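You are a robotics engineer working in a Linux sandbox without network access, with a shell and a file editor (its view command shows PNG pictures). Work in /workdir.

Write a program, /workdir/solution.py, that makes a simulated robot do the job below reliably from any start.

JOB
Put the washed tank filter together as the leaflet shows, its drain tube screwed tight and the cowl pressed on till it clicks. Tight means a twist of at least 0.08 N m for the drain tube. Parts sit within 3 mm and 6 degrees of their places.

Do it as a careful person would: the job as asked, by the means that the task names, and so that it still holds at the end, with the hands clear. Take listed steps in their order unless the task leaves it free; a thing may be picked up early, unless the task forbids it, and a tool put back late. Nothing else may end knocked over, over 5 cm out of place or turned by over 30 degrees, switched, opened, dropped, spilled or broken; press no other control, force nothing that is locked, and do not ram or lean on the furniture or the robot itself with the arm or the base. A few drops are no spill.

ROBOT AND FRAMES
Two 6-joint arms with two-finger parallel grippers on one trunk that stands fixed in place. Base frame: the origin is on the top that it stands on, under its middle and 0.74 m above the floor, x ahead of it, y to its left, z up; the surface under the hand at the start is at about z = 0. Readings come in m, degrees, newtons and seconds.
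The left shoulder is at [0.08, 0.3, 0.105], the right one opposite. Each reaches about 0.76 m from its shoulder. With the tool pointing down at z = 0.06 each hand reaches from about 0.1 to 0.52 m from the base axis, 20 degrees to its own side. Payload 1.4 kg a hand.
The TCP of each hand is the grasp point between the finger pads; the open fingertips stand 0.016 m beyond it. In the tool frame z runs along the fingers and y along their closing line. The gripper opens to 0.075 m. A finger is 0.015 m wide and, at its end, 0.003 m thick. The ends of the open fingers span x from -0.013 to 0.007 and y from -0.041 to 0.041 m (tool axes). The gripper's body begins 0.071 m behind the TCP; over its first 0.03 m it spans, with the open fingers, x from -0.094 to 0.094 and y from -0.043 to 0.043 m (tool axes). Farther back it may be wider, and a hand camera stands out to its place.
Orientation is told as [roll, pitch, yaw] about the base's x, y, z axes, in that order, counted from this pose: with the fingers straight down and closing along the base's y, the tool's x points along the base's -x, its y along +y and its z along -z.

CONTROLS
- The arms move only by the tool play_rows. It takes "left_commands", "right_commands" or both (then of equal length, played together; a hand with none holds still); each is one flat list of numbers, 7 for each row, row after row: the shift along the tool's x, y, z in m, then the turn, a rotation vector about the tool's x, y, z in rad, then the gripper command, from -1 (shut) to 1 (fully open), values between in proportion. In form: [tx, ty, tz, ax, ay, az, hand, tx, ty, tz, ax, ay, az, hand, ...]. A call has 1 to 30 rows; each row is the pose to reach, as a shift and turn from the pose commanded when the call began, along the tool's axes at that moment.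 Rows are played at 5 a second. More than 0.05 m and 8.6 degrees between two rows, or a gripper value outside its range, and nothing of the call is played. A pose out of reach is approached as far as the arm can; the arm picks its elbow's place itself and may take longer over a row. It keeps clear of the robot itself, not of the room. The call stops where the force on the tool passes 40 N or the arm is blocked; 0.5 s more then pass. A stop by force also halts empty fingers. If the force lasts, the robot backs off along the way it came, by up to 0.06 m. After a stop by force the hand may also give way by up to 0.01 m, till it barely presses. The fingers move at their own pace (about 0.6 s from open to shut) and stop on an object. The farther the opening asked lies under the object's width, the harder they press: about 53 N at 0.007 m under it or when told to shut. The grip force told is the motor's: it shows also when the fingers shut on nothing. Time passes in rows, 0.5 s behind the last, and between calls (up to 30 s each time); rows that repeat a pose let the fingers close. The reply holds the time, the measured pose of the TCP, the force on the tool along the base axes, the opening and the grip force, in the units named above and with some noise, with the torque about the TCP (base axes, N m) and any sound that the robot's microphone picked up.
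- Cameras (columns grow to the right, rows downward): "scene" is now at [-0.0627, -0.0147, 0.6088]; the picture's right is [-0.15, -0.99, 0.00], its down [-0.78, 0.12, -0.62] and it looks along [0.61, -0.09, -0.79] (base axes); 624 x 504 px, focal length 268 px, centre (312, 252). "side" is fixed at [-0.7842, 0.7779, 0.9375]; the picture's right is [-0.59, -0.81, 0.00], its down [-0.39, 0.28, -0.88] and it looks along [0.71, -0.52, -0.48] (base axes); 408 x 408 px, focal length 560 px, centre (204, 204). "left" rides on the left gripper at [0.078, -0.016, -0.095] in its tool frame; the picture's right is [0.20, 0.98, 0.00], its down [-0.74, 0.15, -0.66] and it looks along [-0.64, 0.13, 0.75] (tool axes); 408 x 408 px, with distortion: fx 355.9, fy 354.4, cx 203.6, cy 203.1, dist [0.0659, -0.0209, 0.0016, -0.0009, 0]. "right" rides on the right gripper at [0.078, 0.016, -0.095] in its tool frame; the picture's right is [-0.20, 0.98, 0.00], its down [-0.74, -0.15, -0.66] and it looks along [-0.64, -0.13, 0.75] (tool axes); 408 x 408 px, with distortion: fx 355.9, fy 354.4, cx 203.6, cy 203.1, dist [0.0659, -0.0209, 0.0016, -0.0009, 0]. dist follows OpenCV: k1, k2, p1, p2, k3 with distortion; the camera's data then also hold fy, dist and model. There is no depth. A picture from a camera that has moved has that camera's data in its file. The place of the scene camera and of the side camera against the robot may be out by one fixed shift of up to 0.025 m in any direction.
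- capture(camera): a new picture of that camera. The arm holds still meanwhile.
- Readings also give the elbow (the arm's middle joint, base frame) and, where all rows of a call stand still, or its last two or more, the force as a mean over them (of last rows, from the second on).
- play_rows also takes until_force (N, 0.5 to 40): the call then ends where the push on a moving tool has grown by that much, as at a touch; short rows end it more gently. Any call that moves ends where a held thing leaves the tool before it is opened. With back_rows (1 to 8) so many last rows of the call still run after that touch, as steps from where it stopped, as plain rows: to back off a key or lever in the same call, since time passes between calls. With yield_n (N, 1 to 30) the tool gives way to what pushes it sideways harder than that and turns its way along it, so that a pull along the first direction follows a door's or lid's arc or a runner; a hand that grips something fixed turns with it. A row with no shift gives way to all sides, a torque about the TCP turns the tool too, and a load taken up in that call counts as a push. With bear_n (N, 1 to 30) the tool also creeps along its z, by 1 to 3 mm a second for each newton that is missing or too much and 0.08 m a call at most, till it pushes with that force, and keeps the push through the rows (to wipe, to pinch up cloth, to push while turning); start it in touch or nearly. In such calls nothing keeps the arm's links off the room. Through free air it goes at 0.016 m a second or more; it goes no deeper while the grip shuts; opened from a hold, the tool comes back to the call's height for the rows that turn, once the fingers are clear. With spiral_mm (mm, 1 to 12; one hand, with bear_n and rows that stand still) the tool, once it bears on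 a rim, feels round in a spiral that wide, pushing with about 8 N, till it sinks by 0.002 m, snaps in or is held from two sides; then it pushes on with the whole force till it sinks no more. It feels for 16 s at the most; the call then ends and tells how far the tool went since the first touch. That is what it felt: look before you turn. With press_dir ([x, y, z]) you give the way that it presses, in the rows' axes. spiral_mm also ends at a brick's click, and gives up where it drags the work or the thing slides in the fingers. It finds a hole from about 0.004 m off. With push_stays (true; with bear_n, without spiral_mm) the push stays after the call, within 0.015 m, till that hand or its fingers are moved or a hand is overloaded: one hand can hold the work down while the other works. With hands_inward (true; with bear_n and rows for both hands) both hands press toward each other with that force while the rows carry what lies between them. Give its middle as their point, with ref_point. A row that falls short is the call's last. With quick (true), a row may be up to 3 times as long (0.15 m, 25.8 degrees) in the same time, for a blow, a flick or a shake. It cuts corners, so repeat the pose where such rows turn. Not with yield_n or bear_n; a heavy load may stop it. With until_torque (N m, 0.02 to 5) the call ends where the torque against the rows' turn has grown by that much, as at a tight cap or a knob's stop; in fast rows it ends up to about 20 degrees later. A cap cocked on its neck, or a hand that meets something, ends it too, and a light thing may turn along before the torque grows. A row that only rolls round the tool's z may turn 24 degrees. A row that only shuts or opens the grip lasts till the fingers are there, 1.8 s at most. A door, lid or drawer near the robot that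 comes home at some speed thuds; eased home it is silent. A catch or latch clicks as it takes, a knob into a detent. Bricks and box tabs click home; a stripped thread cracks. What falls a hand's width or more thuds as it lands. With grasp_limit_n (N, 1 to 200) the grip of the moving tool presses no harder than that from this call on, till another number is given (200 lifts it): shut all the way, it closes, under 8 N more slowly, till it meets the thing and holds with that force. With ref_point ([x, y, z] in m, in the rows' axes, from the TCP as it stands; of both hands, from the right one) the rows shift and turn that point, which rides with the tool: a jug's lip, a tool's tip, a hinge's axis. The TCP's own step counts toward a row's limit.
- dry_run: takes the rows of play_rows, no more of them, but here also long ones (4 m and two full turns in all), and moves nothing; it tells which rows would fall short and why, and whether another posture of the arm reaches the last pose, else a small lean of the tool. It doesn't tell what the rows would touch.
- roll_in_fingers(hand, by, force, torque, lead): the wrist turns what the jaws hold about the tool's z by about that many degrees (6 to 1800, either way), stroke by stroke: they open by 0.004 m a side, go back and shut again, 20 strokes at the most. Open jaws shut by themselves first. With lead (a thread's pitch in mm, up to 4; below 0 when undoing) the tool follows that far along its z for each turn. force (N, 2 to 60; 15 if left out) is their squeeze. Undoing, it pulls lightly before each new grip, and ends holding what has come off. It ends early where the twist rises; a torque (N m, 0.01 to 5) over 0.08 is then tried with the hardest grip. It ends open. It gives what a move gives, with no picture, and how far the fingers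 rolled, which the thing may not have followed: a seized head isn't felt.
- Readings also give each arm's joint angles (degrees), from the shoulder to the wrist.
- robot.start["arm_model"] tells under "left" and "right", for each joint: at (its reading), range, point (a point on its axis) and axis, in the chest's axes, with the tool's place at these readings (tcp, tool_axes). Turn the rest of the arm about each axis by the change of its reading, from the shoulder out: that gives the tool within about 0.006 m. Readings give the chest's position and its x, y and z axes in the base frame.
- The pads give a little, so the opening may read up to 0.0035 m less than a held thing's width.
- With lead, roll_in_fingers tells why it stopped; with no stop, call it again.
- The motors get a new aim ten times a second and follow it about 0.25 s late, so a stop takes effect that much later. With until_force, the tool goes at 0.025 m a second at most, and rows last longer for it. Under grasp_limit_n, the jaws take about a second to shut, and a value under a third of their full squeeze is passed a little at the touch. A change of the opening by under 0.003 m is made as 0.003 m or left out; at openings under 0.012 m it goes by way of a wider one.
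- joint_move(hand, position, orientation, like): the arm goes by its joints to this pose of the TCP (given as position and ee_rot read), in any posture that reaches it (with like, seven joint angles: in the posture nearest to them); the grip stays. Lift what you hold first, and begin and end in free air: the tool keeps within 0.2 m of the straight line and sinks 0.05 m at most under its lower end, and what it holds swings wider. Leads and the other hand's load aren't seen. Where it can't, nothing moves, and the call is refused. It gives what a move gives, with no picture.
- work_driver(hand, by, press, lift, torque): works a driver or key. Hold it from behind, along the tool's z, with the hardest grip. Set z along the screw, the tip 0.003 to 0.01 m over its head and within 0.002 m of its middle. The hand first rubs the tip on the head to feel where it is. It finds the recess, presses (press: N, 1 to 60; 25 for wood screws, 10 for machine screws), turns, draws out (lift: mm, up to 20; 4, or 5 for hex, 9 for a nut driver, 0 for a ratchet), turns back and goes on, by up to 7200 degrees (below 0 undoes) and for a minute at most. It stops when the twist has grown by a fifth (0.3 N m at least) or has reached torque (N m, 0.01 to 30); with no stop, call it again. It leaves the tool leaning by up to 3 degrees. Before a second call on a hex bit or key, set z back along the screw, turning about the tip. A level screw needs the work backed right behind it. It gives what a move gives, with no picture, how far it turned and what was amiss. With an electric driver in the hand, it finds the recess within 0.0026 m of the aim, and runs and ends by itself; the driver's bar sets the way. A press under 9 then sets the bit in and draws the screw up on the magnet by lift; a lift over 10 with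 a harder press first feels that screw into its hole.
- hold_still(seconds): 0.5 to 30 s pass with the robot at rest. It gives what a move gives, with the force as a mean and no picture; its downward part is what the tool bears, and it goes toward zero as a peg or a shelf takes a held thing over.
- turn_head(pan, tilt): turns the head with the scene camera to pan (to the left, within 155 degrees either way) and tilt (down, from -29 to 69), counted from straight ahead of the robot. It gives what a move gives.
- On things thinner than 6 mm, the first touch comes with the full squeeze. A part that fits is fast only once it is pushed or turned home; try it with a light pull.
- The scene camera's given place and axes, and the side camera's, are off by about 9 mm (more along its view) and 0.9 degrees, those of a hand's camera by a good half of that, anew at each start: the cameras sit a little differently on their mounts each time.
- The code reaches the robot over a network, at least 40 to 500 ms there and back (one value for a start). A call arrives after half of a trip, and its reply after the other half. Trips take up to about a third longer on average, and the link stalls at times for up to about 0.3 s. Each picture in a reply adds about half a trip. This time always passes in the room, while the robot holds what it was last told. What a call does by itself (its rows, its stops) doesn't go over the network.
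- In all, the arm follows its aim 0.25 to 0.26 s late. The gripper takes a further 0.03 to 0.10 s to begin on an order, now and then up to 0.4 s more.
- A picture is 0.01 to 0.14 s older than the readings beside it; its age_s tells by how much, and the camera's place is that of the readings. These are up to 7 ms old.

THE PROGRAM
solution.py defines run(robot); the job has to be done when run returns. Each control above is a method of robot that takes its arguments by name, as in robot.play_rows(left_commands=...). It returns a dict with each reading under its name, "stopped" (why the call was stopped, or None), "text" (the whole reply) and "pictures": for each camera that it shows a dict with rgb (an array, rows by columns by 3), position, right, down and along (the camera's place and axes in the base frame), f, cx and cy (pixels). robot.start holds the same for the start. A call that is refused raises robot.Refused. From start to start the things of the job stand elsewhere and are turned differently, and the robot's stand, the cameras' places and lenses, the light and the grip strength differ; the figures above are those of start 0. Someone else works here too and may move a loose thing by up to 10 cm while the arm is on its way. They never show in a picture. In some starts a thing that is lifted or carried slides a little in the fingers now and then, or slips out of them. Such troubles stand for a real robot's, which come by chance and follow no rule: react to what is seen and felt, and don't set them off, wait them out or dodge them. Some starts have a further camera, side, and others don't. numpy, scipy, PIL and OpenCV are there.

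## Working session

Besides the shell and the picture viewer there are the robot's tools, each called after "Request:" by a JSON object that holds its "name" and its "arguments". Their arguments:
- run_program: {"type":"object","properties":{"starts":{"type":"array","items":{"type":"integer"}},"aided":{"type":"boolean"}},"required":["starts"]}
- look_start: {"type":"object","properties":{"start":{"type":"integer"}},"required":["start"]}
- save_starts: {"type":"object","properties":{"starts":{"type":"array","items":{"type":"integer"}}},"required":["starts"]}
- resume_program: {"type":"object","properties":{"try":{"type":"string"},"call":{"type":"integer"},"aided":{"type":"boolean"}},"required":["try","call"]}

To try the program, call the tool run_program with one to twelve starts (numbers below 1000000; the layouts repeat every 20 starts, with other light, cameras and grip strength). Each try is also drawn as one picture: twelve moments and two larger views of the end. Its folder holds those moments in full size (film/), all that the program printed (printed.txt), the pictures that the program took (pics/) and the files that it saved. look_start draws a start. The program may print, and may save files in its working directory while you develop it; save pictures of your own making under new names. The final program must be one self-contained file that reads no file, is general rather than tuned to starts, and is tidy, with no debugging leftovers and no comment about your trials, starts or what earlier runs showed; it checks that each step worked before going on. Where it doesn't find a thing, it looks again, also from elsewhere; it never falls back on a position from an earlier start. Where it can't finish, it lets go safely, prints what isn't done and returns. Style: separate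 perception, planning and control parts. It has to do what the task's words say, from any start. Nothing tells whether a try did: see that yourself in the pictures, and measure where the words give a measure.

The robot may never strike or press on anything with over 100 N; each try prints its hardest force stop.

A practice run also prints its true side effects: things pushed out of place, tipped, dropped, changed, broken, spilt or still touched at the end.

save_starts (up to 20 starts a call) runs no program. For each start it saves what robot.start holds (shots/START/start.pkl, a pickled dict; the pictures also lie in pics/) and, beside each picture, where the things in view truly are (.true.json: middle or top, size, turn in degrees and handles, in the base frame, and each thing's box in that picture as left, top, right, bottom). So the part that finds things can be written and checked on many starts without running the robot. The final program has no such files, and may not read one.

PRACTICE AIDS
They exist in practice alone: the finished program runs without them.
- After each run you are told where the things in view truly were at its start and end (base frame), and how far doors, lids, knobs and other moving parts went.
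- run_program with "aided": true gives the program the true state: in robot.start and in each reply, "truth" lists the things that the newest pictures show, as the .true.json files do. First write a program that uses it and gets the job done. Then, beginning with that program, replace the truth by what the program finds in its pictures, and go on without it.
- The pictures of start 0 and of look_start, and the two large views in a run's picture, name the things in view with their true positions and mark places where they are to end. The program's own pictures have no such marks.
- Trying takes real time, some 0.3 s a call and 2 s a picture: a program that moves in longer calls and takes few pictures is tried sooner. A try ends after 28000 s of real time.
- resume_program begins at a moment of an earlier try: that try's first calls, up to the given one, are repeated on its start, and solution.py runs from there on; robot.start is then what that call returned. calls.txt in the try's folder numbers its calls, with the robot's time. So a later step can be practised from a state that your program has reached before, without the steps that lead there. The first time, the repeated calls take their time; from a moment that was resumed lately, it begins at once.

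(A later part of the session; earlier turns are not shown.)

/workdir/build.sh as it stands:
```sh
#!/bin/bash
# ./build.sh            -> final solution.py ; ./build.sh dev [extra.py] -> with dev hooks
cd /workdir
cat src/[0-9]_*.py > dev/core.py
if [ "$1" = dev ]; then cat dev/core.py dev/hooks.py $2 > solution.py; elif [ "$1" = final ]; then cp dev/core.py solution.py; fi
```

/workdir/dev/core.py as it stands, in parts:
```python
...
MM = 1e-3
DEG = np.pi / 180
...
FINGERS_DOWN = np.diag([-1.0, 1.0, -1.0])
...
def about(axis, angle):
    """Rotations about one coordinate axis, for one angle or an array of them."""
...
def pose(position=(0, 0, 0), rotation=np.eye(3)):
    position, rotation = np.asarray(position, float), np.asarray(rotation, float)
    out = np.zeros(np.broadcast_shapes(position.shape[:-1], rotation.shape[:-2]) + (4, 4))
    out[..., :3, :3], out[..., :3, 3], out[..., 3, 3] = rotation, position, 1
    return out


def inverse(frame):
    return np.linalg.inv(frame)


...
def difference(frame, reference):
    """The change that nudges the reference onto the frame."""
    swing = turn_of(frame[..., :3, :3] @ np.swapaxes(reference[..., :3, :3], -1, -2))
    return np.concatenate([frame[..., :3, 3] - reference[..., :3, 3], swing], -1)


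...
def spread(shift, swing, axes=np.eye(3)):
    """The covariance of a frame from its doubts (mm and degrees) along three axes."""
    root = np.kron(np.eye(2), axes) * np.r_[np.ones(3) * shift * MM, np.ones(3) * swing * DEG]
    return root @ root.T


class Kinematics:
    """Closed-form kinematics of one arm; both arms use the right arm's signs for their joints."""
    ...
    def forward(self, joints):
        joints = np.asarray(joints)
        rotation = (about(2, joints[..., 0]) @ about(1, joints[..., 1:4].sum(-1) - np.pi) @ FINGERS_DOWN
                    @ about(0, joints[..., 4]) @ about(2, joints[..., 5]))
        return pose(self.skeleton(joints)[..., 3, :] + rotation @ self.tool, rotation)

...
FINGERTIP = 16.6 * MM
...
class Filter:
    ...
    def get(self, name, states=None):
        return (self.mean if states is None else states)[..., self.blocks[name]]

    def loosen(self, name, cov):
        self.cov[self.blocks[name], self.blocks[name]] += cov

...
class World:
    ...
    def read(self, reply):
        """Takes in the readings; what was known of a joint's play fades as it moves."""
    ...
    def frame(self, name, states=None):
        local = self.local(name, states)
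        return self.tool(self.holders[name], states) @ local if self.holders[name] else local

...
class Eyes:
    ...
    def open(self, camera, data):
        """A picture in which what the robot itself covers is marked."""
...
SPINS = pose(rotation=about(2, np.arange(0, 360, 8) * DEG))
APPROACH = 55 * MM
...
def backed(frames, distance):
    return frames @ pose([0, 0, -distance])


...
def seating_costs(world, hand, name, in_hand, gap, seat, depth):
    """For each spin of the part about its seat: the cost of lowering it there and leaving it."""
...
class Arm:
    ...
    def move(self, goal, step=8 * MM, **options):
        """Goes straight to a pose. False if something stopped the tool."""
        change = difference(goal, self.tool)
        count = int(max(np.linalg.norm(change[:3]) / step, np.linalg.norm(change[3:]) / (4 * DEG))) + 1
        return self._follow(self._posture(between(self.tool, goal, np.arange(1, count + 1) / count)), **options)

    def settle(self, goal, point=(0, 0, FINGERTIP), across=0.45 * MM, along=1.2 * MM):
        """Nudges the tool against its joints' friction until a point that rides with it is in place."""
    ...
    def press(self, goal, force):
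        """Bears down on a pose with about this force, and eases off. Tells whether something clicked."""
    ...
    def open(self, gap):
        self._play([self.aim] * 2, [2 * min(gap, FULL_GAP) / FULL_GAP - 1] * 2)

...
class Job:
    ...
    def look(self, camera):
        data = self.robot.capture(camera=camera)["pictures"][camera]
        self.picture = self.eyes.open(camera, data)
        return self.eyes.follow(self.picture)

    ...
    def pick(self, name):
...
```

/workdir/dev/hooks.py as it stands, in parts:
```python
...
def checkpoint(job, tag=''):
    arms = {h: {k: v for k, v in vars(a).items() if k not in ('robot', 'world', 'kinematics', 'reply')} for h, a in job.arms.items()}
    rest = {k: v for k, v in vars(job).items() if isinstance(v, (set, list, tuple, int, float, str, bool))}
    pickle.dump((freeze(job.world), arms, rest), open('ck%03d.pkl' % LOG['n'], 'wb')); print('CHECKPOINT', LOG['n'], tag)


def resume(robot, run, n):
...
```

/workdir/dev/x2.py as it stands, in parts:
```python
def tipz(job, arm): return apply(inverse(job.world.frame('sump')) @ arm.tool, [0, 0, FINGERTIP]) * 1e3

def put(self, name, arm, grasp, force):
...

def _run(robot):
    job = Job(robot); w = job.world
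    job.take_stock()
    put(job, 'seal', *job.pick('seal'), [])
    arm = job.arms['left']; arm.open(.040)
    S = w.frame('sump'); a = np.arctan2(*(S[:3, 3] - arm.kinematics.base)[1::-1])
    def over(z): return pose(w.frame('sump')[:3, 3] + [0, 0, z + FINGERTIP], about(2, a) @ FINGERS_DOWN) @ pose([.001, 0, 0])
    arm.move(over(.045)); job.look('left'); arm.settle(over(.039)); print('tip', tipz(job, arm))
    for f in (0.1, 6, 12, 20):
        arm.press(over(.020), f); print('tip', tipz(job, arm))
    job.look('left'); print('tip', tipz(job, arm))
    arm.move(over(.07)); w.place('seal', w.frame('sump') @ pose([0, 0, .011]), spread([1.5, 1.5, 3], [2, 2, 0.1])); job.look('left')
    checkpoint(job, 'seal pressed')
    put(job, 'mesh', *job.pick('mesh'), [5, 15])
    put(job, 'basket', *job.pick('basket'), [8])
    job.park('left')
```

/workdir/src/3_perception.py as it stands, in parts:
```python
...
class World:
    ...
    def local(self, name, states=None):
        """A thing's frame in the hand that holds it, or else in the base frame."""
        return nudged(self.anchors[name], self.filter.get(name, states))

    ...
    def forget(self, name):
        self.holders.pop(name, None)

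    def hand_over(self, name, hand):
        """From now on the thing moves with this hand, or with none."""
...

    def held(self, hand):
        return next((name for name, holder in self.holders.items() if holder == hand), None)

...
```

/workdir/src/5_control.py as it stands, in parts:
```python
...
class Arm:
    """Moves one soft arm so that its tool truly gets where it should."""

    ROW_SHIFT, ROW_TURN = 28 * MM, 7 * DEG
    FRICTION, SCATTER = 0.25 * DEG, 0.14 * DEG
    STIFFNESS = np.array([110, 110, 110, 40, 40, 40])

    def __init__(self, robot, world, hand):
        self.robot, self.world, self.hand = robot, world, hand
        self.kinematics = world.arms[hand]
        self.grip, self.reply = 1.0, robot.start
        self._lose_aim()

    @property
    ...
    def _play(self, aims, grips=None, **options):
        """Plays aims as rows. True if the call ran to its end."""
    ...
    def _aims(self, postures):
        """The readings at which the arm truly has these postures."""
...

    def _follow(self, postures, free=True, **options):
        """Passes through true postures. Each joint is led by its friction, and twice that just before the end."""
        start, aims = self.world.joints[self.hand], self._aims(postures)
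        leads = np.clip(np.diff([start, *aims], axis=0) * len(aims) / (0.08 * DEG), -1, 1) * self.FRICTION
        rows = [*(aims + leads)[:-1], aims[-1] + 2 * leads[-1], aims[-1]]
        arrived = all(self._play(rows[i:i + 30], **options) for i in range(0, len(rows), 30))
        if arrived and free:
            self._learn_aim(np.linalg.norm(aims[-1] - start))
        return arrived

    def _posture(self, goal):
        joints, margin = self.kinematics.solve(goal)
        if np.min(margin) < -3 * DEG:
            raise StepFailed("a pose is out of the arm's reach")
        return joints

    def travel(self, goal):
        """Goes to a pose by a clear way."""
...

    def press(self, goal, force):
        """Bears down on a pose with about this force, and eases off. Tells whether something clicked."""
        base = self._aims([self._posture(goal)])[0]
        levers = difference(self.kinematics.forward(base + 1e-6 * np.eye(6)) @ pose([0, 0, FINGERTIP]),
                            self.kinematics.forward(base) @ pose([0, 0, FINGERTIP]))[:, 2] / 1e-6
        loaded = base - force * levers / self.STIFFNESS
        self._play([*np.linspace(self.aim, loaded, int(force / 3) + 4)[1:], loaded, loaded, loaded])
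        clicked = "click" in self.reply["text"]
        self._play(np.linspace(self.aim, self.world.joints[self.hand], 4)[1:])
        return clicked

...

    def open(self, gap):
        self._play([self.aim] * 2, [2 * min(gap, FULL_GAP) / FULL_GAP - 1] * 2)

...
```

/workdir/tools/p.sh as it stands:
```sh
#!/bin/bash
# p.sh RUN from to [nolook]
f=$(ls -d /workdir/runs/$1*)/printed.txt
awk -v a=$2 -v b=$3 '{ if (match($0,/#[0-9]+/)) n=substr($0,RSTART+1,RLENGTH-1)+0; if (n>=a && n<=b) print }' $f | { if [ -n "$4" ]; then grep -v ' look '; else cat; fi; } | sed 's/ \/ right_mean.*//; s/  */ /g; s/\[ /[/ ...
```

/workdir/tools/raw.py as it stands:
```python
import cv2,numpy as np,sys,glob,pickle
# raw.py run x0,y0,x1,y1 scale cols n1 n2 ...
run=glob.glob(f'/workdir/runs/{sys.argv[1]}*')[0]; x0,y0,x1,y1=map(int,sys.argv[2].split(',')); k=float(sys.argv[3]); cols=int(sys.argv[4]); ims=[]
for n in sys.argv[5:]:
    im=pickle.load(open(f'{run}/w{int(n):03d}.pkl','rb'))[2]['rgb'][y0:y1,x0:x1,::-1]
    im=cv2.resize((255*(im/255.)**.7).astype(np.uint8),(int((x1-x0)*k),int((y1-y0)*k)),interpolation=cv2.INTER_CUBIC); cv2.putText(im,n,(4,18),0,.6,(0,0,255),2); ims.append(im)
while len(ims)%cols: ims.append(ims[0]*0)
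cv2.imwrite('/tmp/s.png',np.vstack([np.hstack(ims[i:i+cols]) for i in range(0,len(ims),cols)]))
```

View /tmp/s.png

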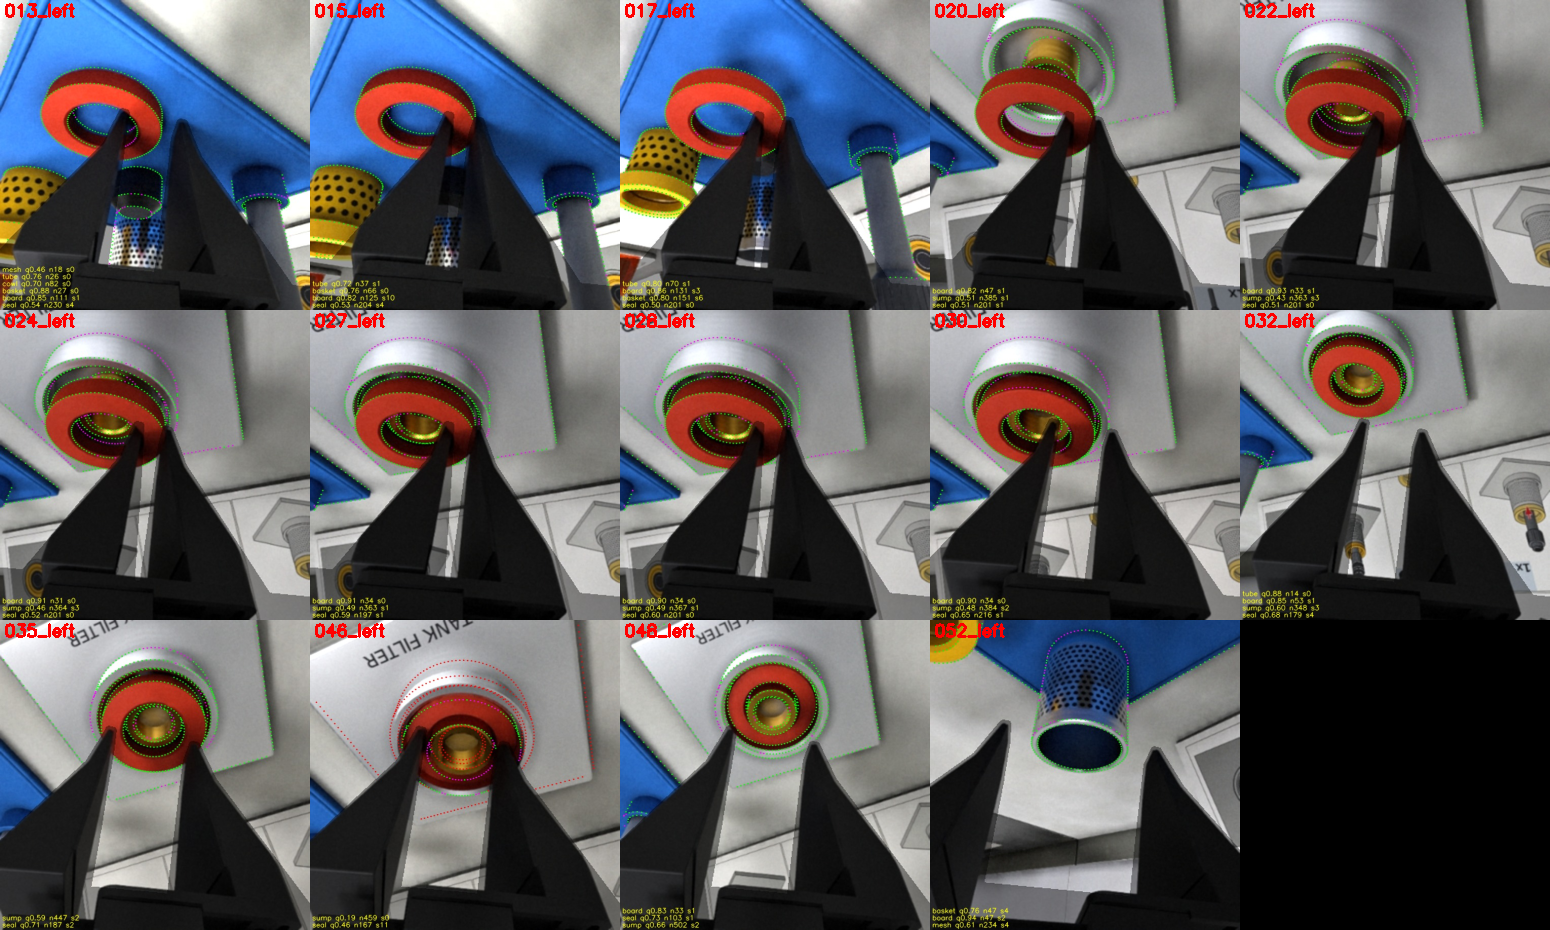

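```bash
cd /workdir && python3 - <<'E'
s=open('/workdir/dev/x2.py').read()
s=s[:s.index('def _run')]
open('/workdir/dev/xlib.py','w').write(s)
open('/workdir/dev/x3.py','w').write(s+'''
def _run(robot):
    job = resume(robot, '013', 48); w = job.world
    arm = job.arms['left']
    S = w.frame('sump'); a = np.arctan2(*(S[:3, 3] - arm.kinematics.base)[1::-1])
    def over(z): return pose(w.frame('sump')[:3, 3] + [0, 0, z + FINGERTIP], about(2, a) @ FINGERS_DOWN) @ pose([.001, 0, 0])
    for f in (15, 22, 30):
        arm.move(over(.035)); job.look('left'); arm.settle(over(.030))
        arm.press(over(.020), f); print('tip', tipz(job, arm))
        w.filter.loosen(('left', 'play'), np.eye(6) * (0.3 * DEG) ** 2)
        arm.move(over(.06)); w.filter.loosen('seal', spread([1, 1, 2], [2, 2, 0.1])); job.look('left')
    checkpoint(job, 'seal pressed')
    put(job, 'mesh', *job.pick('mesh'), [10, 20])
    put(job, 'basket', *job.pick('basket'), [10])
    arm, grasp = job.pick('tube')
    put(job, 'tube', arm, grasp, [2, 6])
''')
E
./build.sh dev dev/x3.py
```

```text
(no output)
```

Request:
{"name": "resume_program", "arguments": {"try": "013_start5", "call": 48}}

```text
start 5: the program ran to its end; ended at 253 s after 132 calls; force stops 0; side effects: none; picture: runs/014_start5/film.png
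truly, at the start (base frame, m): sump seal middle [0.273, -0.03, 0.013], turned 90.0 degrees; mesh filter middle [0.375, -0.132, 0.043], turned 90.0 degrees; crumb basket middle [0.273, -0.132, 0.034], turned 90.0 degrees; drain tube middle [0.383, -0.018, 0.077], turned 90.0 degrees; tube cowl middle [0.325, -0.075, 0.021], turned 90.0 degrees; filter sump middle [0.325, 0.13, 0.014], turned -90.0 degrees; blue filter board middle [0.325, -0.08, 0.014], turned -90.0 degrees; leaflet middle [0.573, 0.089, 0.133], turned -83.0 degrees; amber water glass middle [0.348, -0.584, 0.041], turned 90.0 degrees; wash jet middle [0.326, 0.6, 0.023], turned 90.0 degrees; wash jet middle [0.264, 0.6, 0.023], turned 90.0 degrees; blue jet board middle [0.295, 0.63, 0.01], turned -90.0 degrees; wash jet middle [0.202, 0.6, 0.023], turned 90.0 degrees; wash jet middle [0.326, 0.66, 0.023], turned 90.0 degrees; green water glass middle [0.152, -0.584, 0.044], turned 90.0 degrees; drive jet middle [0.264, 0.66, 0.023], turned 90.0 degrees
truly, at the end (base frame, m): 
rr [-1.16 -1.09  0.55]: basket q0.01 n120 s4 | board q0.71 n90 s6 | mesh q0.09 n131 s1 | tube q0.20 n90 s4 | sump q0.67 n31 s1
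       basket on sump [-12.49   7.65  35.78] axis [ 3.63 -2.16] 
       mesh on sump [ 0.01 -1.33 21.46] axis [ 0.63 -0.34] 
       tube on sump [-0.72 -1.35 22.12] axis [0.07 0.23] in hand [ 45.71   5.51 105.74] axis [-0.39 -0.   -0.92]
     pressed: tip [  1.91  -8.29 120.23] F [-0.79, 0.04, 0.7] [-0.7, -0.1, 0.6] T [0.01, 0.03, 0.0] lag [ 0.13  0.37 -0.04  0.32 -0.16  0.01]
     pressed: tip [  1.85  -8.73 120.33] F None [-0.2, 0.9, -1.1] T [-0.05, 0.0, -0.01] lag [ 0.09 -0.05  0.07 -0.02  0.04  0.08]
  #173 left press(2) -> False at [310.97 122.66 135.93] miss [-1.47 -0.49 -1.58  0.01  0.27 -0.11] F [-0.2, 0.9, -1.1] gap 0.0 19.9
   part [-2.01 -0.49 20.41] axis [ 0.27 -0.01]
     pressed: tip [ -1.27  -5.63 113.57] F [-1.06, -0.18, 0.51] [-0.4, 1.0, 0.7] T [0.0, -0.03, -0.01] lag [ 0.04  0.39  0.07  0.35 -0.13  0.06]
     pressed: tip [ -2.22  -6.12 112.81] F None [-2.7, 2.7, -3.2] T [-0.08, -0.03, -0.08] lag [ 0.2  -0.18  0.06 -0.18 -0.02  0.  ]
  #175 left press(2) -> False at [307.34 125.02 128.62] miss [-5.11  1.87 -8.89  1.08  1.84 -0.16] F [-2.7, 2.7, -3.2] gap 0.0 19.6
   part [-8.81  3.97 13.21] axis [ 1.85 -1.06]
  #176 look left corr [ 0.78  1.21 -0.12]: basket q0.02 n129 s18 | board q0.73 n89 s7 | mesh q0.10 n134 s1 | tube q0.18 n76 s7 | sump q0.70 n62 s5
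       basket on sump [-12.48   7.66  35.77] axis [ 3.64 -2.14] 
       mesh on sump [ 0.01 -1.32 21.45] axis [ 0.64 -0.32] 
       tube on sump [-8.39  4.87 13.13] axis [ 1.86 -1.07] in hand [ 45.85   5.04 105.66] axis [-0.39 -0.   -0.92]
  #177 left open(1) -> None at [308.58 126.65 128.58]  F [1.2, -1.3, 0.4] gap 47.5 0.1
  #178 look left corr [-0.06 -0.17  0.02]: basket q0.02 n146 s13 | board q0.73 n89 s3 | mesh q0.10 n132 s1 | tube q0.17 n135 s3 | sump q0.72 n63 s1
       basket on sump [-12.47   7.67  35.77] axis [ 3.65 -2.13] 
       mesh on sump [ 0.01 -1.32 21.45] axis [ 0.65 -0.32] 
       tube on sump [-8.46  4.83 13.14] axis [ 1.9  -1.03] 
  #179 left move(1) -> True at [292.25 137.45 179.27] miss [ 0.08  0.08 -0.7  -0.14 -0.04 -0.04] F [-1.0, -0.2, -0.4] gap 47.5 0.2
  #180 look left corr [-0.33 -0.02  0.12]: basket q0.06 n48 s15 | board q0.73 n87 s1 | tube q0.17 n122 s9 | mesh q0.05 n99 s0 | sump q0.69 n29 s0
       mesh on sump [ 0.01 -1.32 21.45] axis [ 0.65 -0.31] 
       tube on sump [-8.47  4.83 13.15] axis [ 1.91 -1.02] 
CHECKPOINT 180 tube put
```

```bash
cd /workdir && W=170 tools/p.sh 014 49 172 x | grep -v 'open(\|settle(' | grep -v "F None" | awk '!/on sump/ || /in hand/ || /seal/' | head -90
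```

```text
 #49 left move(1) -> True at [312.96 128.91 51.55] miss [-0.75 0.51 -0.23 0.1 0.29 -0.27] F [-2.1, 1.3, -0.1] gap 40.3 0.0
 seal on sump [-0.63 0.34 11.59] axis [-1.55 1.14] 
 pressed: tip [-3.12 1.19 22.62] F [2.74, -1.47, 12.45] [2.1, -0.9, 11.7] T [0.09, 0.27, -0.02] lag [0.09 2.57 1.89 -1.5 -0.07 -0.03]
 #58 left press(2) -> False at [311.64 129.64 40.99] miss [-1.96 1.17 4.22 0.15 0.4 -0.03] F [0.4, 0.1, 0.1] gap 40.3 0.4
tip [-2.92 1.75 24.22]
 #59 left move(1) -> True at [314.28 127.7 76.88] miss [0.67 -0.77 0.1 -0.08 -0.13 -0.21] F [5.3, -3.4, 1.6] gap 40.3 0.2
 seal on sump [0.27 0.6 16.33] axis [-2.75 2.03] 
 #61 left move(1) -> True at [313.18 128.78 52.] miss [-0.46 0.33 0.22 0. 0.09 0.2] F [-1.4, 1.1, -0.4] gap 40.3 0.0
 seal on sump [0.13 0.63 16.55] axis [-2.5 1.93] 
 pressed: tip [-2.86 1.82 21.09] F [2.93, -1.61, 16.29] [1.7, -1.2, 16.5] T [0.02, 0.36, 0.0] lag [-0.02 3.27 2.76 -1.8 -0.06 -0.02]
 #65 left press(2) -> False at [312.02 129.92 40.07] miss [-1.69 1.51 3.28 0.27 0.58 0.02] F [-0.1, 0.9, -0.4] gap 40.3 0.0
tip [-2.7 2.13 23.28]
 #66 left move(1) -> True at [313.66 128.67 75.46] miss [-0.05 0.25 -1.33 0.22 -0.06 0.15] F [-3.4, 1.6, -1.4] gap 40.3 0.1
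 seal on sump [0.1 0.61 16.72] axis [-2.01 2.45] 
 #68 left move(1) -> True at [313.76 128.76 52.53] miss [0.02 0.35 0.73 0.04 0.09 -0.06] F [-2.1, 1.1, -1.3] gap 40.3 0.0
 seal on sump [0.05 0.59 16.68] axis [-1.8 2.53] 
 pressed: tip [-3.86 1.22 20.28] F [0.74, 0.28, 19.76] [1.0, -0.3, 20.2] T [-0.13, 0.25, 0.0] lag [0.04 4.38 3.6 -2.16 -0.21 -0.03]
 #72 left press(2) -> False at [311.38 128.77 39.75] miss [-2.38 0.39 2.96 0.26 0.83 0.02] F [-2.7, 2.5, 1.3] gap 40.3 0.1
tip [-3.45 1. 22.96]
 #73 left move(1) -> True at [314.8 127.7 75.75] miss [1.05 -0.68 -1.04 0.14 0.1 0.02] F [-1.4, 1.0, -1.0] gap 40.3 0.1
 seal on sump [-1.93 0.78 19.91] axis [-0.94 0.69] 
CHECKPOINT 74 seal pressed
GRASP mesh left tilt 22 h 32 q [-55.09 50.96 47.51 59.75 0.38 0.82] 0.7s
 #77 left travel(2) -> True at [347.08 -113.12 110.17] miss [-1.3 0.65 3.99 -0.25 -0.04 -0.06] F [-1.2, -0.7, -0.2] gap 74.9 0.0
 #79 left move(1) -> True at [358.01 -126.14 67.46] miss [1.13 -0.07 -0.75 0.13 0.01 -0.02] F [1.8, -2.4, 1.3] gap 74.9 0.1
 #81 left move(1) -> True at [359.21 -131.21 55.57] miss [-0.47 -0.84 0.37 -0.13 -0.01 0.13] F [-4.1, 3.8, -2.0] gap 74.9 0.2
 #84 left shut(1) -> None at [358.76 -130.44 53.83] F [3.1, -3.1, 0.6] gap 57.2 16.1
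 mesh on sump [50.74 -263.24 7.3] axis [0.18 -0.27] in hand [10.22 0.33 45.69] axis [-0.37 -0. -0.93]
 #86 left move(1) -> True at [359.55 -129.04 84.48] miss [0.37 1.26 -4.17 0.48 0.23 0.03] F [-7.0, 9.0, -3.4] gap 57.2 16.1
 mesh on sump [50.37 -261.64 37.34] axis [0.46 -0.78] in hand [10.17 0.33 45.74] axis [-0.37 -0. -0.93]
 #89 left travel(2) -> True at [308.95 128.7 98.21] miss [0.53 -2.66 1.72 -0.49 -0.47 0.04] F [-0.2, 0.4, -0.4] gap 57.2 16.2
 seal on sump [-0.94 -0.23 20.19] axis [-0.89 0.71] 
 mesh on sump [-0.12 -2.95 51.05] axis [-0.32 0.53] in hand [10.25 0.31 45.7] axis [-0.37 -0. -0.93]
 #91 left move(1) -> True at [308.73 132.72 78.66] miss [0.5 1.23 0.17 0.15 0.16 0.05] F [0.1, 0.1, -1.0] gap 57.2 16.0
 seal on sump [-3.74 1.45 20.09] axis [-0.95 0.63] 
 mesh on sump [0.43 1.79 31.64] axis [0.21 -0.16] in hand [10.27 0.3 45.69] axis [-0.37 -0. -0.93]
 seal on sump [-3.75 1.56 20.17] axis [-0.87 0.56] 
 mesh on sump [0.62 0.14 31.27] axis [0.07 0.] in hand [10.29 0.31 45.69] axis [-0.37 -0. -0.93]
CHECKPOINT 95 mesh hovering
 #96 left move(1) -> True at [308.11 131.2 68.1] miss [-0.06 -0.31 1.59 -0.02 -0.17 0.15] F [1.1, -0.9, 1.8] gap 57.2 16.9
 seal on sump [-2.87 3.53 20.36] axis [-1.38 0.31] 
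 mesh on sump [-0.05 -0.11 21.1] axis [-0.1 0.04] in hand [10.3 0.31 45.68] axis [-0.37 -0. -0.93]
 pressed: tip [-1.73 -0.03 50.67] F [-2.68, 1.67, 5.97] [-0.9, 0.0, 5.1] T [-0.14, -0.08, 0.01] lag [0.2 1.63 1.53 1.05 0.09 0.13]
 #99 left press(2) -> False at [308.68 131.82 67.45] miss [0.57 0.28 0.92 -0.13 -0.05 0.21] F [3.7, -4.1, 3.1] gap 57.2 16.3
 part [0.62 0.21 20.94] axis [-0.05 0.13]
 pressed: tip [-2.4 -0.06 49.76] F [-2.36, 1.28, 14.81] [-1.2, -0.2, 14.6] T [-0.02, 0.1, -0.02] lag [0.11 3.19 2.98 2.16 -0.02 0.27]
 #101 left press(2) -> False at [308.46 131.45 67.66] miss [0.35 -0.09 1.14 -0.23 -0.23 0.21] F [4.6, -3.2, 2.6] gap 57.2 16.5
 part [0.55 -0.24 21.18] axis [-0.23 0.23]
 seal on sump [-2.93 3.64 20.48] axis [-1.74 0.21] 
 mesh on sump [-0.31 0.12 20.98] axis [0.25 -0.12] in hand [10.9 0.38 45.26] axis [-0.38 -0. -0.93]
 seal on sump [-2.89 3.63 20.47] axis [-1.87 0.24] 
 #105 left move(1) -> True at [292.2 141.27 118.85] miss [1.29 -0.78 1.06 -0.35 -0.42 0.07] F [-1.3, 0.5, -1.0] gap 74.9 0.1
 seal on sump [-2.77 3.62 20.42] axis [-1.88 0.18] 
CHECKPOINT 106 mesh put
GRASP basket left tilt 22 h 44 q [-65.12 34.87 72.49 50.21 -0.13 -1.16] 0.4s
 #109 left travel(2) -> True at [249.68 -110.47 119.12] miss [-0.18 0.74 1.38 -0.22 -0.22 0.02] F [-0.5, 3.8, -1.7] gap 74.9 0.0
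 #111 left move(1) -> True at [257.02 -125.59 80.88] miss [0.5 -0.43 0.95 -0.08 -0. 0.14] F [-0.8, 1.4, -2.8] gap 74.9 0.2
 #113 left move(1) -> True at [258.36 -130.15 65.67] miss [-0.38 -0.24 -1.33 0.01 -0.08 -0.22] F [0.0, 0.5, -0.3] gap 74.9 0.1
 #117 left shut(1) -> None at [256.83 -131.35 66.75] F [3.5, -7.4, 1.7] gap 57.6 15.7
 basket on sump [-52.06 -264.75 8.13] axis [-0.29 0.67] in hand [15.97 0.12 56.49] axis [-0.37 -0. -0.93]
 #119 left move(1) -> True at [257.52 -130.27 99.43] miss [0.06 0.2 -2.25 0.47 0.25 -0.] F [2.9, -3.6, -0.6] gap 57.6 16.4
 basket on sump [-51.85 -264.25 40.37] axis [-0.06 0.17] in hand [16.01 0.07 56.48] axis [-0.37 -0. -0.93]
 #121 play_rows {} -> stopped in row 7 (left hand): the held thing left the tool; the commanded pose is now the measured one | 
 #121 left travel(1) -> False at [281.7 -30.95 153.19] miss [-27.64 -162.11 -18.66 1.91 -2.13 -32.13] F [3.8, -5.6, 4.5] gap 38.5 0.0
 basket on sump [-28.02 -162.86 94.62] axis [-1.99 -1.68] in hand [16. 0.06 56.49] axis [-0.37 -0. -0.93]
 #124 left move(2) -> True at [308.57 131.03 153.79] miss [-0.57 -0.15 -0.08 0.24 0.36 0.16] F [-2.8, 1.1, -2.1] gap 0.0 41.7
 basket on sump [-1.73 -0.66 96.23] axis [0.83 -0.08] in hand [16.01 0.06 56.48] axis [-0.37 -0. -0.93]
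 basket on sump [-0.67 0.12 93.26] axis [0.69 -0.09] in hand [16.01 0.06 56.49] axis [-0.37 -0. -0.93]
CHECKPOINT 131 basket hovering
 #132 left move(1) -> True at [308.68 131.33 140.16] miss [-0.34 0.14 0.19 -0.03 -0.05 -0.22] F [2.0, -0.7, 0.4] gap 0.0 41.3
 basket on sump [-0.76 0.64 81.3] axis [0.55 -0.13] in hand [16.02 0.06 56.49] axis [-0.37 -0. -0.93]
 #134 left move(1) -> True at [308.07 131.14 108.99] miss [-0.53 -0.18 -0.07 -0.03 -0.19 0.08] F [-0.6, 0.6, -1.1] gap 0.0 41.5
 seal on sump [-2.74 3.6 20.45] axis [-1.91 0.14] 
 basket on sump [-1.63 -0.08 50.17] axis [0.48 -0.09] in hand [16.02 0.06 56.49] axis [-0.37 -0. -0.93]
 pressed: tip [-9.64 5.75 78.98] F [-0.05, -0.94, 1.74] [0.1, -0.8, 1.7] T [-0.01, -0.06, 0.02] lag [0.06 0.33 0.14 0.35 -0.06 -0.05]
 #137 left press(2) -> False at [300.06 136.53 94.63] miss [-8.58 5.23 -14.47 2.03 2.94 -0.04] F [-0.5, -0.3, 0.3] gap 0.0 41.9
 part [-12.95 7.61 35.64] axis [3.64 -2.18]
 seal on sump [-2.65 3.58 20.44] axis [-1.96 0.1] 
 basket on sump [-12.53 7.56 35.79] axis [3.59 -2.17] in hand [16.02 0.06 56.5] axis [-0.37 -0. -0.93]
 seal on sump [-2.62 3.59 20.45] axis [-2. 0.08] 
 #141 left move(1) -> True at [287.08 145.89 147.47] miss [-0.19 0.69 -1.19 0.09 0.32 0.15] F [-2.0, 0.3, -2.5] gap 33.1 0.0
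 seal on sump [-2.59 3.59 20.44] axis [-2.02 0.08] 
CHECKPOINT 142 basket put
GRASP tube left tilt 22 h 101 q [-45.56 27.23 71.2 59.55 1.13 2.18] 0.2s
 #144 left travel(1) -> True at [351.67 4.68 173.02] miss [-2.51 5.68 -1.96 1.15 0.61 0.11] F [0.9, -0.8, -0.6] gap 33.5 0.1
 #146 left move(1) -> True at [363.92 -13.28 138.85] miss [-0.45 -0.73 1.86 0.1 0.11 0.04] F [3.4, -5.1, 2.6] gap 33.5 0.0
 #148 left move(1) -> True at [368.33 -16.93 121.84] miss [0.49 -0.44 -2.16 0.09 0.34 0.1] F [1.6, -1.2, 1.8] gap 33.5 0.1
 #151 left shut(1) -> None at [368.42 -24.76 122.78] F [-1.0, 1.7, -1.8] gap 0.0 20.1
 tube on sump [58.53 -148.56 9.14] axis [0.01 0.35] in hand [45.35 5.5 105.84] axis [-0.39 -0. -0.92]
 #153 left move(1) -> True at [372.85 -29.92 163.38] miss [4.36 -5.7 3.77 -1.29 -1.2 -0.09] F [-3.0, 3.2, -3.5] gap 0.0 19.9
```

```bash
cd /workdir && ls runs/014_start5/film; python3 - <<'E'
import cv2,numpy as np,pickle,glob
ns=[int(f[-7:-4]) for f in sorted(glob.glob('runs/014_start5/w*.pkl'))]; print(ns)
E
python3 tools/raw.py 014 0,0,408,408 0.95 4 60 74 120 122 145 147 150 152
```

```text
00_0s.png
01_19s.png
02_38s.png
03_56s.png
04_75s.png
05_94s.png
06_107s.png
07_129s.png
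08_153s.png
09_184s.png
10_223s.png
11_253s.png
[50, 60, 62, 67, 69, 74, 78, 80, 83, 85, 87, 90, 92, 94, 97, 102, 104, 106, 110, 112, 116, 118, 120, 122, 125, 131, 133, 135, 138, 140, 142, 145, 147, 150, 152, 154, 157, 159, 167, 169, 171, 176, 178, 180]
```

View /tmp/s.png

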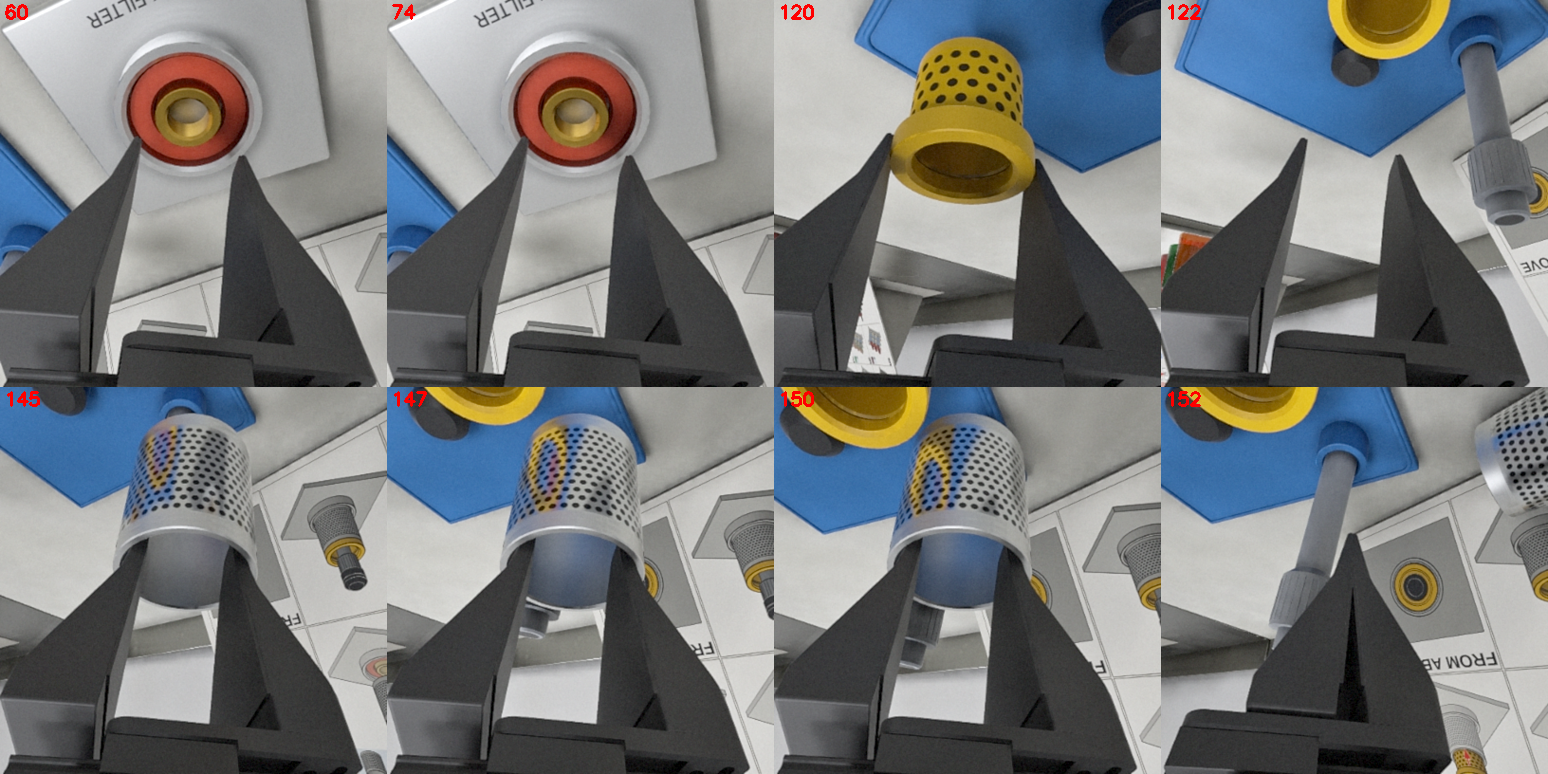

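View /workdir/runs/014_start5/film.png

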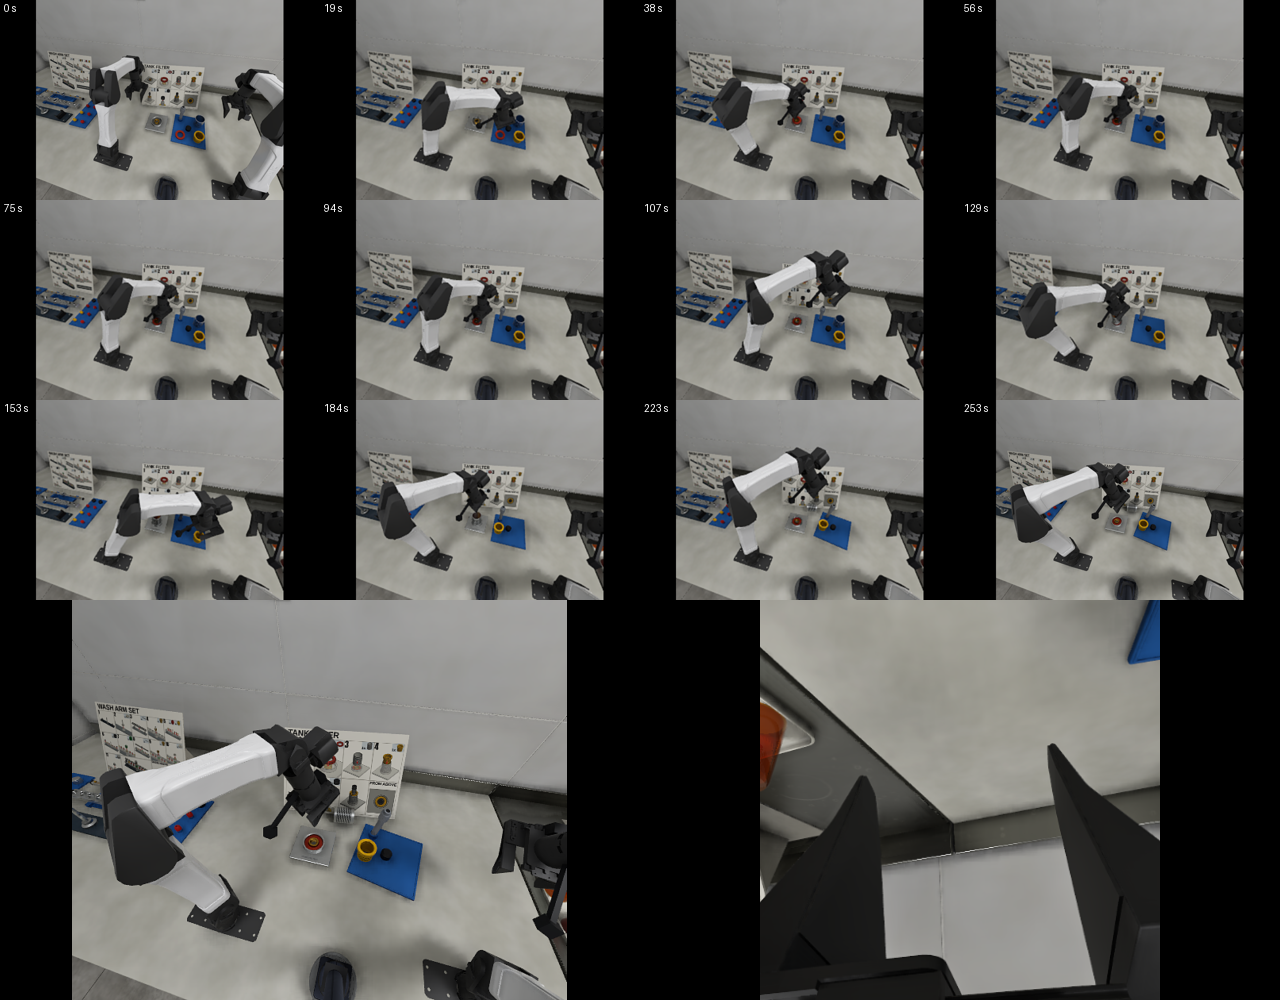

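```bash
cd /workdir
python3 - <<'E'
exec(open('tools/ld.py').read())
st=pickle.load(open('/workdir/shots/5/start.pkl','rb')); K=Kinematics(st,'left')
def jac(K,q):
    T=K.forward(q); return difference(K.forward(q+1e-6*np.eye(6)),T).T/1e-6
R=[]
for run in ('013','014'):
    L=pickle.load(open(f'runs/{run}_start5/log.pkl','rb'))
    for p in L['plays']:
        r=L['calls'][p['n']-1][2]; F=r.get('left_mean force')
        if F and F[2]>3 and p['ok']:
            lag=p['aims'][-1]-p['q1']; J=jac(K,p['q1']); tau=J.T@np.r_[F,r['left_wrist_torque']]
            print(p['n'],'F',F,'lag',lag[1:4]/DEG,'tau',-tau[1:4],'k',-tau[1:4]/lag[1:4],'lever',J[2,1:4]*1e3)
E
```

```text
38 F [1.27, -0.99, 3.91] lag [ 0.54  0.85 -1.04] tau [1.13 1.2  0.14] k [119.36  80.67  -7.66] lever [-299.57 -214.25   28.02]
40 F [0.11, -0.26, 7.43] lag [ 1.44  1.37 -1.18] tau [ 2.08  1.51 -0.31] k [83.1  62.98 14.97] lever [-299.52 -214.09   28.01]
42 F [-1.05, 0.45, 11.17] lag [ 2.37  1.9  -1.28] tau [ 3.16  1.92 -0.7 ] k [76.52 57.97 31.18] lever [-299.38 -213.93   28.  ]
44 F [0.4, -0.55, 14.29] lag [ 3.45  2.32 -1.18] tau [ 4.04  2.97 -0.53] k [67.07 73.38 25.56] lever [-298.44 -212.28   28.85]
81 F [0.56, -0.81, 5.05] lag [0.75 1.28 0.16] tau [1.26 1.59 0.3 ] k [ 96.13  71.02 107.79] lever [-294.57 -311.63  -66.11]
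83 F [-1.95, 0.48, 11.35] lag [2.42 2.5  1.66] tau [3.19 2.89 0.22] k [75.44 66.37  7.67] lever [-294.23 -311.75  -66.58]
122 F [-0.6, 0.7, 5.04] lag [1.27 1.3  0.91] tau [1.46 1.27 0.01] k [65.74 55.71  0.66] lever [-298.49 -307.42  -55.54]
57 F [2.74, -1.47, 12.45] lag [ 2.57  1.89 -1.5 ] tau [3.62 3.32 0.08] k [ 80.86 100.76  -3.23] lever [-296.27 -209.71   31.4 ]
64 F [2.93, -1.61, 16.29] lag [ 3.27  2.76 -1.8 ] tau [ 4.74  4.14 -0.04] k [83.06 86.05  1.12] lever [-296.21 -208.16   32.66]
71 F [0.74, 0.28, 19.76] lag [ 4.38  3.6  -2.16] tau [ 5.74  4.1  -0.69] k [75.09 65.27 18.21] lever [-295.75 -207.07   33.5 ]
98 F [-2.68, 1.67, 5.97] lag [1.63 1.53 1.05] tau [ 1.79  1.04 -0.22] k [ 62.94  38.98 -12.27] lever [-293.7  -307.58  -62.83]
100 F [-2.36, 1.28, 14.81] lag [3.19 2.98 2.16] tau [4.18 3.68 0.22] k [75.06 70.68  5.93] lever [-293.15 -306.98  -62.46]
```

```bash
cd /workdir && python3 - <<'E'
s=open('/workdir/src/5_control.py').read()
a=s.index("    def press(self"); b=s.index("    def open")
s=s[:a]+'''    def _loaded(self, aims, force):
        """The aims with which the arm bears down with this force where it is held at the given ones."""
        tips = self.kinematics.forward(aims[:, None] + 1e-6 * np.eye(7, 6, -1))[..., 2, :] @ [0, 0, FINGERTIP, 1]
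        return aims - np.reshape(force, (-1, 1)) * (tips[:, 1:] - tips[:, :1]) / 1e-6 / self.STIFFNESS

    def ease(self):
        """Takes the load off the arm, leaving it where it is."""
        self._play(np.linspace(self.aim, self.world.joints[self.hand], 4)[1:])
        self.world.shake(self.hand)

    def press(self, goal, force):
        """Bears down on a pose with about this force, and eases off. Tells whether something clicked."""
        loaded = self._loaded(self._aims([self._posture(goal)]), force)[0]
        self._play([*np.linspace(self.aim, loaded, int(force / 3) + 4)[1:], loaded, loaded, loaded])
        clicked = "click" in self.reply["text"]
        self.ease()
        return clicked

    def swing(self, axis, angle, push=0.0, **options):
        """Turns the tool about the z axis of a frame, clockwise from above. False if something stopped it."""
        shares = np.linspace(0, 1, int(abs(angle) / (7 * DEG)) + 2)[1:]
        postures = self._posture(axis @ pose(rotation=about(2, -shares * angle)) @ inverse(axis) @ self.tool)
        return self._follow(postures, free=not options, push=push, **options)

'''+s[b:]
s=s.replace("[110, 110, 110, 40, 40, 40]","[78, 78, 78, 20, 20, 20]")
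s=s.replace("def _follow(self, postures, free=True, **options):","def _follow(self, postures, free=True, push=0.0, **options):")
s=s.replace("""        rows = [*(aims + leads)[:-1], aims[-1] + 2 * leads[-1], aims[-1]]
""","""        rows = self._loaded(np.array([*(aims + leads)[:-1], aims[-1] + 2 * leads[-1], aims[-1]]), push)
""")
open('/workdir/src/5_control.py','w').write(s)
s=open('/workdir/src/3_perception.py').read()
s=s.replace('''    def held(self, hand):''','''    def shake(self, hand):
        """Allows for the play in an arm's joints having been taken up by a contact."""
        self.filter.loosen((hand, "play"), np.diag(self.PLAY ** 2))

    def held(self, hand):''')
open('/workdir/src/3_perception.py','w').write(s)
open('/workdir/dev/x3.py','w').write(open('/workdir/dev/xlib.py').read()+'''
def _run(robot):
    self = job = resume(robot, '013', 128); world = w = job.world
    w.forget('seal')
    name = 'tube'
    arm, grasp = job.pick('tube')
    seat, depth = self.seat(name)
    spin = SPINS[seating_costs(world, arm.hand, name, world.local(name), grasp.opening, seat, depth).argmin()]
    def goal(z, hole=True):
        at = w.frame('sump').copy()
        if hole: at[:2, 3] = w.frame('basket')[:2, 3]
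        return at @ pose([0, 0, z * MM]) @ spin @ inverse(world.local(name))
    arm.travel(goal(125)); self.look(arm.hand)
    assert arm.gap > .02
    arm.move(goal(105)); self.look(arm.hand)
    arm.move(goal(62)); self.look(arm.hand)
    arm.settle(goal(59), world.local(name)[:3, 3]); self.look(arm.hand)
    checkpoint(self, 'tube hover')
    arm.move(goal(45), step=3 * MM, free=False); self.look(arm.hand)
    arm.move(goal(32, False), step=3 * MM, free=False); self.look(arm.hand)
    arm.settle(goal(31, False), world.local(name)[:3, 3]); self.look(arm.hand)
    checkpoint(self, 'tube over boss')
    arm.move(goal(20, False), step=3 * MM, free=False); self.look(arm.hand)
    arm.press(arm.tool, 5); self.look(arm.hand)
    checkpoint(self, 'tube in boss')
    world.hand_over(name, None); arm.open(.046)
    world.filter.loosen(name, spread([1, 1, 4], [2, 2, 0])); self.look(arm.hand)
    checkpoint(self, 'tube released')
    arm.move(backed(arm.tool, APPROACH)); self.look(arm.hand)
''')
E
./build.sh dev dev/x3.py
```

```text
(no output)
```

Request:
{"name": "resume_program", "arguments": {"try": "013_start5", "call": 128}}

```text
start 5: the program ran to its end; ended at 210 s after 38 calls; force stops 0; side effects: none; picture: runs/015_start5/film.png
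truly, at the start (base frame, m): sump seal middle [0.273, -0.03, 0.013], turned 90.0 degrees; mesh filter middle [0.375, -0.132, 0.043], turned 90.0 degrees; crumb basket middle [0.273, -0.132, 0.034], turned 90.0 degrees; drain tube middle [0.383, -0.018, 0.077], turned 90.0 degrees; tube cowl middle [0.325, -0.075, 0.021], turned 90.0 degrees; filter sump middle [0.325, 0.13, 0.014], turned -90.0 degrees; blue filter board middle [0.325, -0.08, 0.014], turned -90.0 degrees; leaflet middle [0.573, 0.089, 0.133], turned -83.0 degrees; amber water glass middle [0.348, -0.584, 0.041], turned 90.0 degrees; wash jet middle [0.326, 0.6, 0.023], turned 90.0 degrees; wash jet middle [0.264, 0.6, 0.023], turned 90.0 degrees; blue jet board middle [0.295, 0.63, 0.01], turned -90.0 degrees; wash jet middle [0.202, 0.6, 0.023], turned 90.0 degrees; wash jet middle [0.326, 0.66, 0.023], turned 90.0 degrees; green water glass middle [0.152, -0.584, 0.044], turned 90.0 degrees; drive jet middle [0.264, 0.66, 0.023], turned 90.0 degrees
truly, at the end (base frame, m): 
33 s0
       basket on sump [ 1.82 -0.93 53.  ] axis [ 1.16 -0.28] 
       mesh on sump [-1.17 -0.58 22.86] axis [ 1.79 -0.56] 
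       tube on sump [-0.05 -0.06 31.87] axis [-0.05  0.07] in hand [ 38.97  -0.2  111.59] axis [-0.38  0.   -0.92]
CHECKPOINT 157 tube over boss
  #158 left move(1) -> True at [308.57 130.72 138.85] miss [ 0.03 -0.48  0.51 -0.12  0.15  0.18] F [-0.9, 0.5, -2.6] gap 29.2 32.0
  #159 look left corr [0.37 0.37 0.12]: basket q0.77 n194 s6 | board q0.79 n98 s12 | mesh q0.68 n77 s7 | tube!(0.61) q0.75 n74 s0 | sump q0.57 n52 s2
       basket on sump [ 1.71 -0.84 53.02] axis [ 1.16 -0.26] 
       mesh on sump [-1.19 -0.56 22.91] axis [ 1.8  -0.55] 
       tube on sump [-0.36 -0.85 21.51] axis [-0.12  0.64] in hand [ 38.74  -1.07 110.74] axis [-0.37  0.01 -0.93]
     pressed: tip [  0.02   0.31 122.41] F [-1.37, 0.45, 3.91] [-1.2, 0.8, 3.0] T [0.02, 0.03, 0.01] lag [-0.04  1.06  1.06  1.13  0.05  0.05]
     pressed: tip [  0.3    0.21 123.2 ] F None [1.3, -3.4, 2.1] T [0.0, -0.09, 0.05] lag [-0.02 -0.07  0.25 -0.17 -0.01 -0.02]
  #161 left press(2) -> False at [309.19 131.25 138.87] miss [ 0.25  0.16 -0.1   0.06  0.09  0.09] F [1.3, -3.4, 2.1] gap 29.2 31.4
  #162 look left corr [ 0.08 -0.32  0.02]: basket q0.81 n195 s2 | board q0.86 n98 s7 | mesh q0.71 n79 s5 | tube q0.66 n75 s0 | sump q0.61 n52 s1
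       basket on sump [ 1.61 -0.77 53.03] axis [ 1.16 -0.26] 
       mesh on sump [-1.2  -0.56 22.96] axis [ 1.79 -0.54] 
       tube on sump [-0.38 -0.64 21.3 ] axis [0.1  0.44] in hand [ 39.    -1.08 110.75] axis [-0.38  0.01 -0.93]
CHECKPOINT 162 tube in boss
  #163 left open(1) -> None at [309.12 130.71 138.9 ]  F [0.7, -0.1, -0.2] gap 46.1 0.0
  #164 look left corr [ 0.09  0.1  -0.  ]: basket q0.77 n201 s5 | board q0.87 n98 s2 | tube q0.67 n122 s0 | mesh q0.68 n79 s4 | sump q0.58 n52 s0
       basket on sump [ 1.55 -0.72 53.03] axis [ 1.16 -0.26] 
       mesh on sump [-1.22 -0.55 23.01] axis [ 1.79 -0.54] 
       tube on sump [-0.61 -0.5  20.78] axis [0.42 0.22] 
CHECKPOINT 164 tube released
  #165 left move(1) -> True at [292.36 141.52 189.69] miss [ 0.89 -0.18 -0.11 -0.24 -0.24  0.09] F [-2.3, 1.0, -1.1] gap 46.1 0.0
  #166 look left corr [ 0.07 -0.68  0.09]: basket q0.87 n157 s4 | board q0.88 n87 s2 | tube q0.68 n98 s1 | mesh q0.66 n47 s3 | sump q0.59 n19 s0
       basket on sump [ 1.51 -0.68 53.03] axis [ 1.17 -0.24] 
       mesh on sump [-1.22 -0.55 23.01] axis [ 1.81 -0.53] 
       tube on sump [-0.49 -0.45 20.75] axis [0.42 0.22]
```

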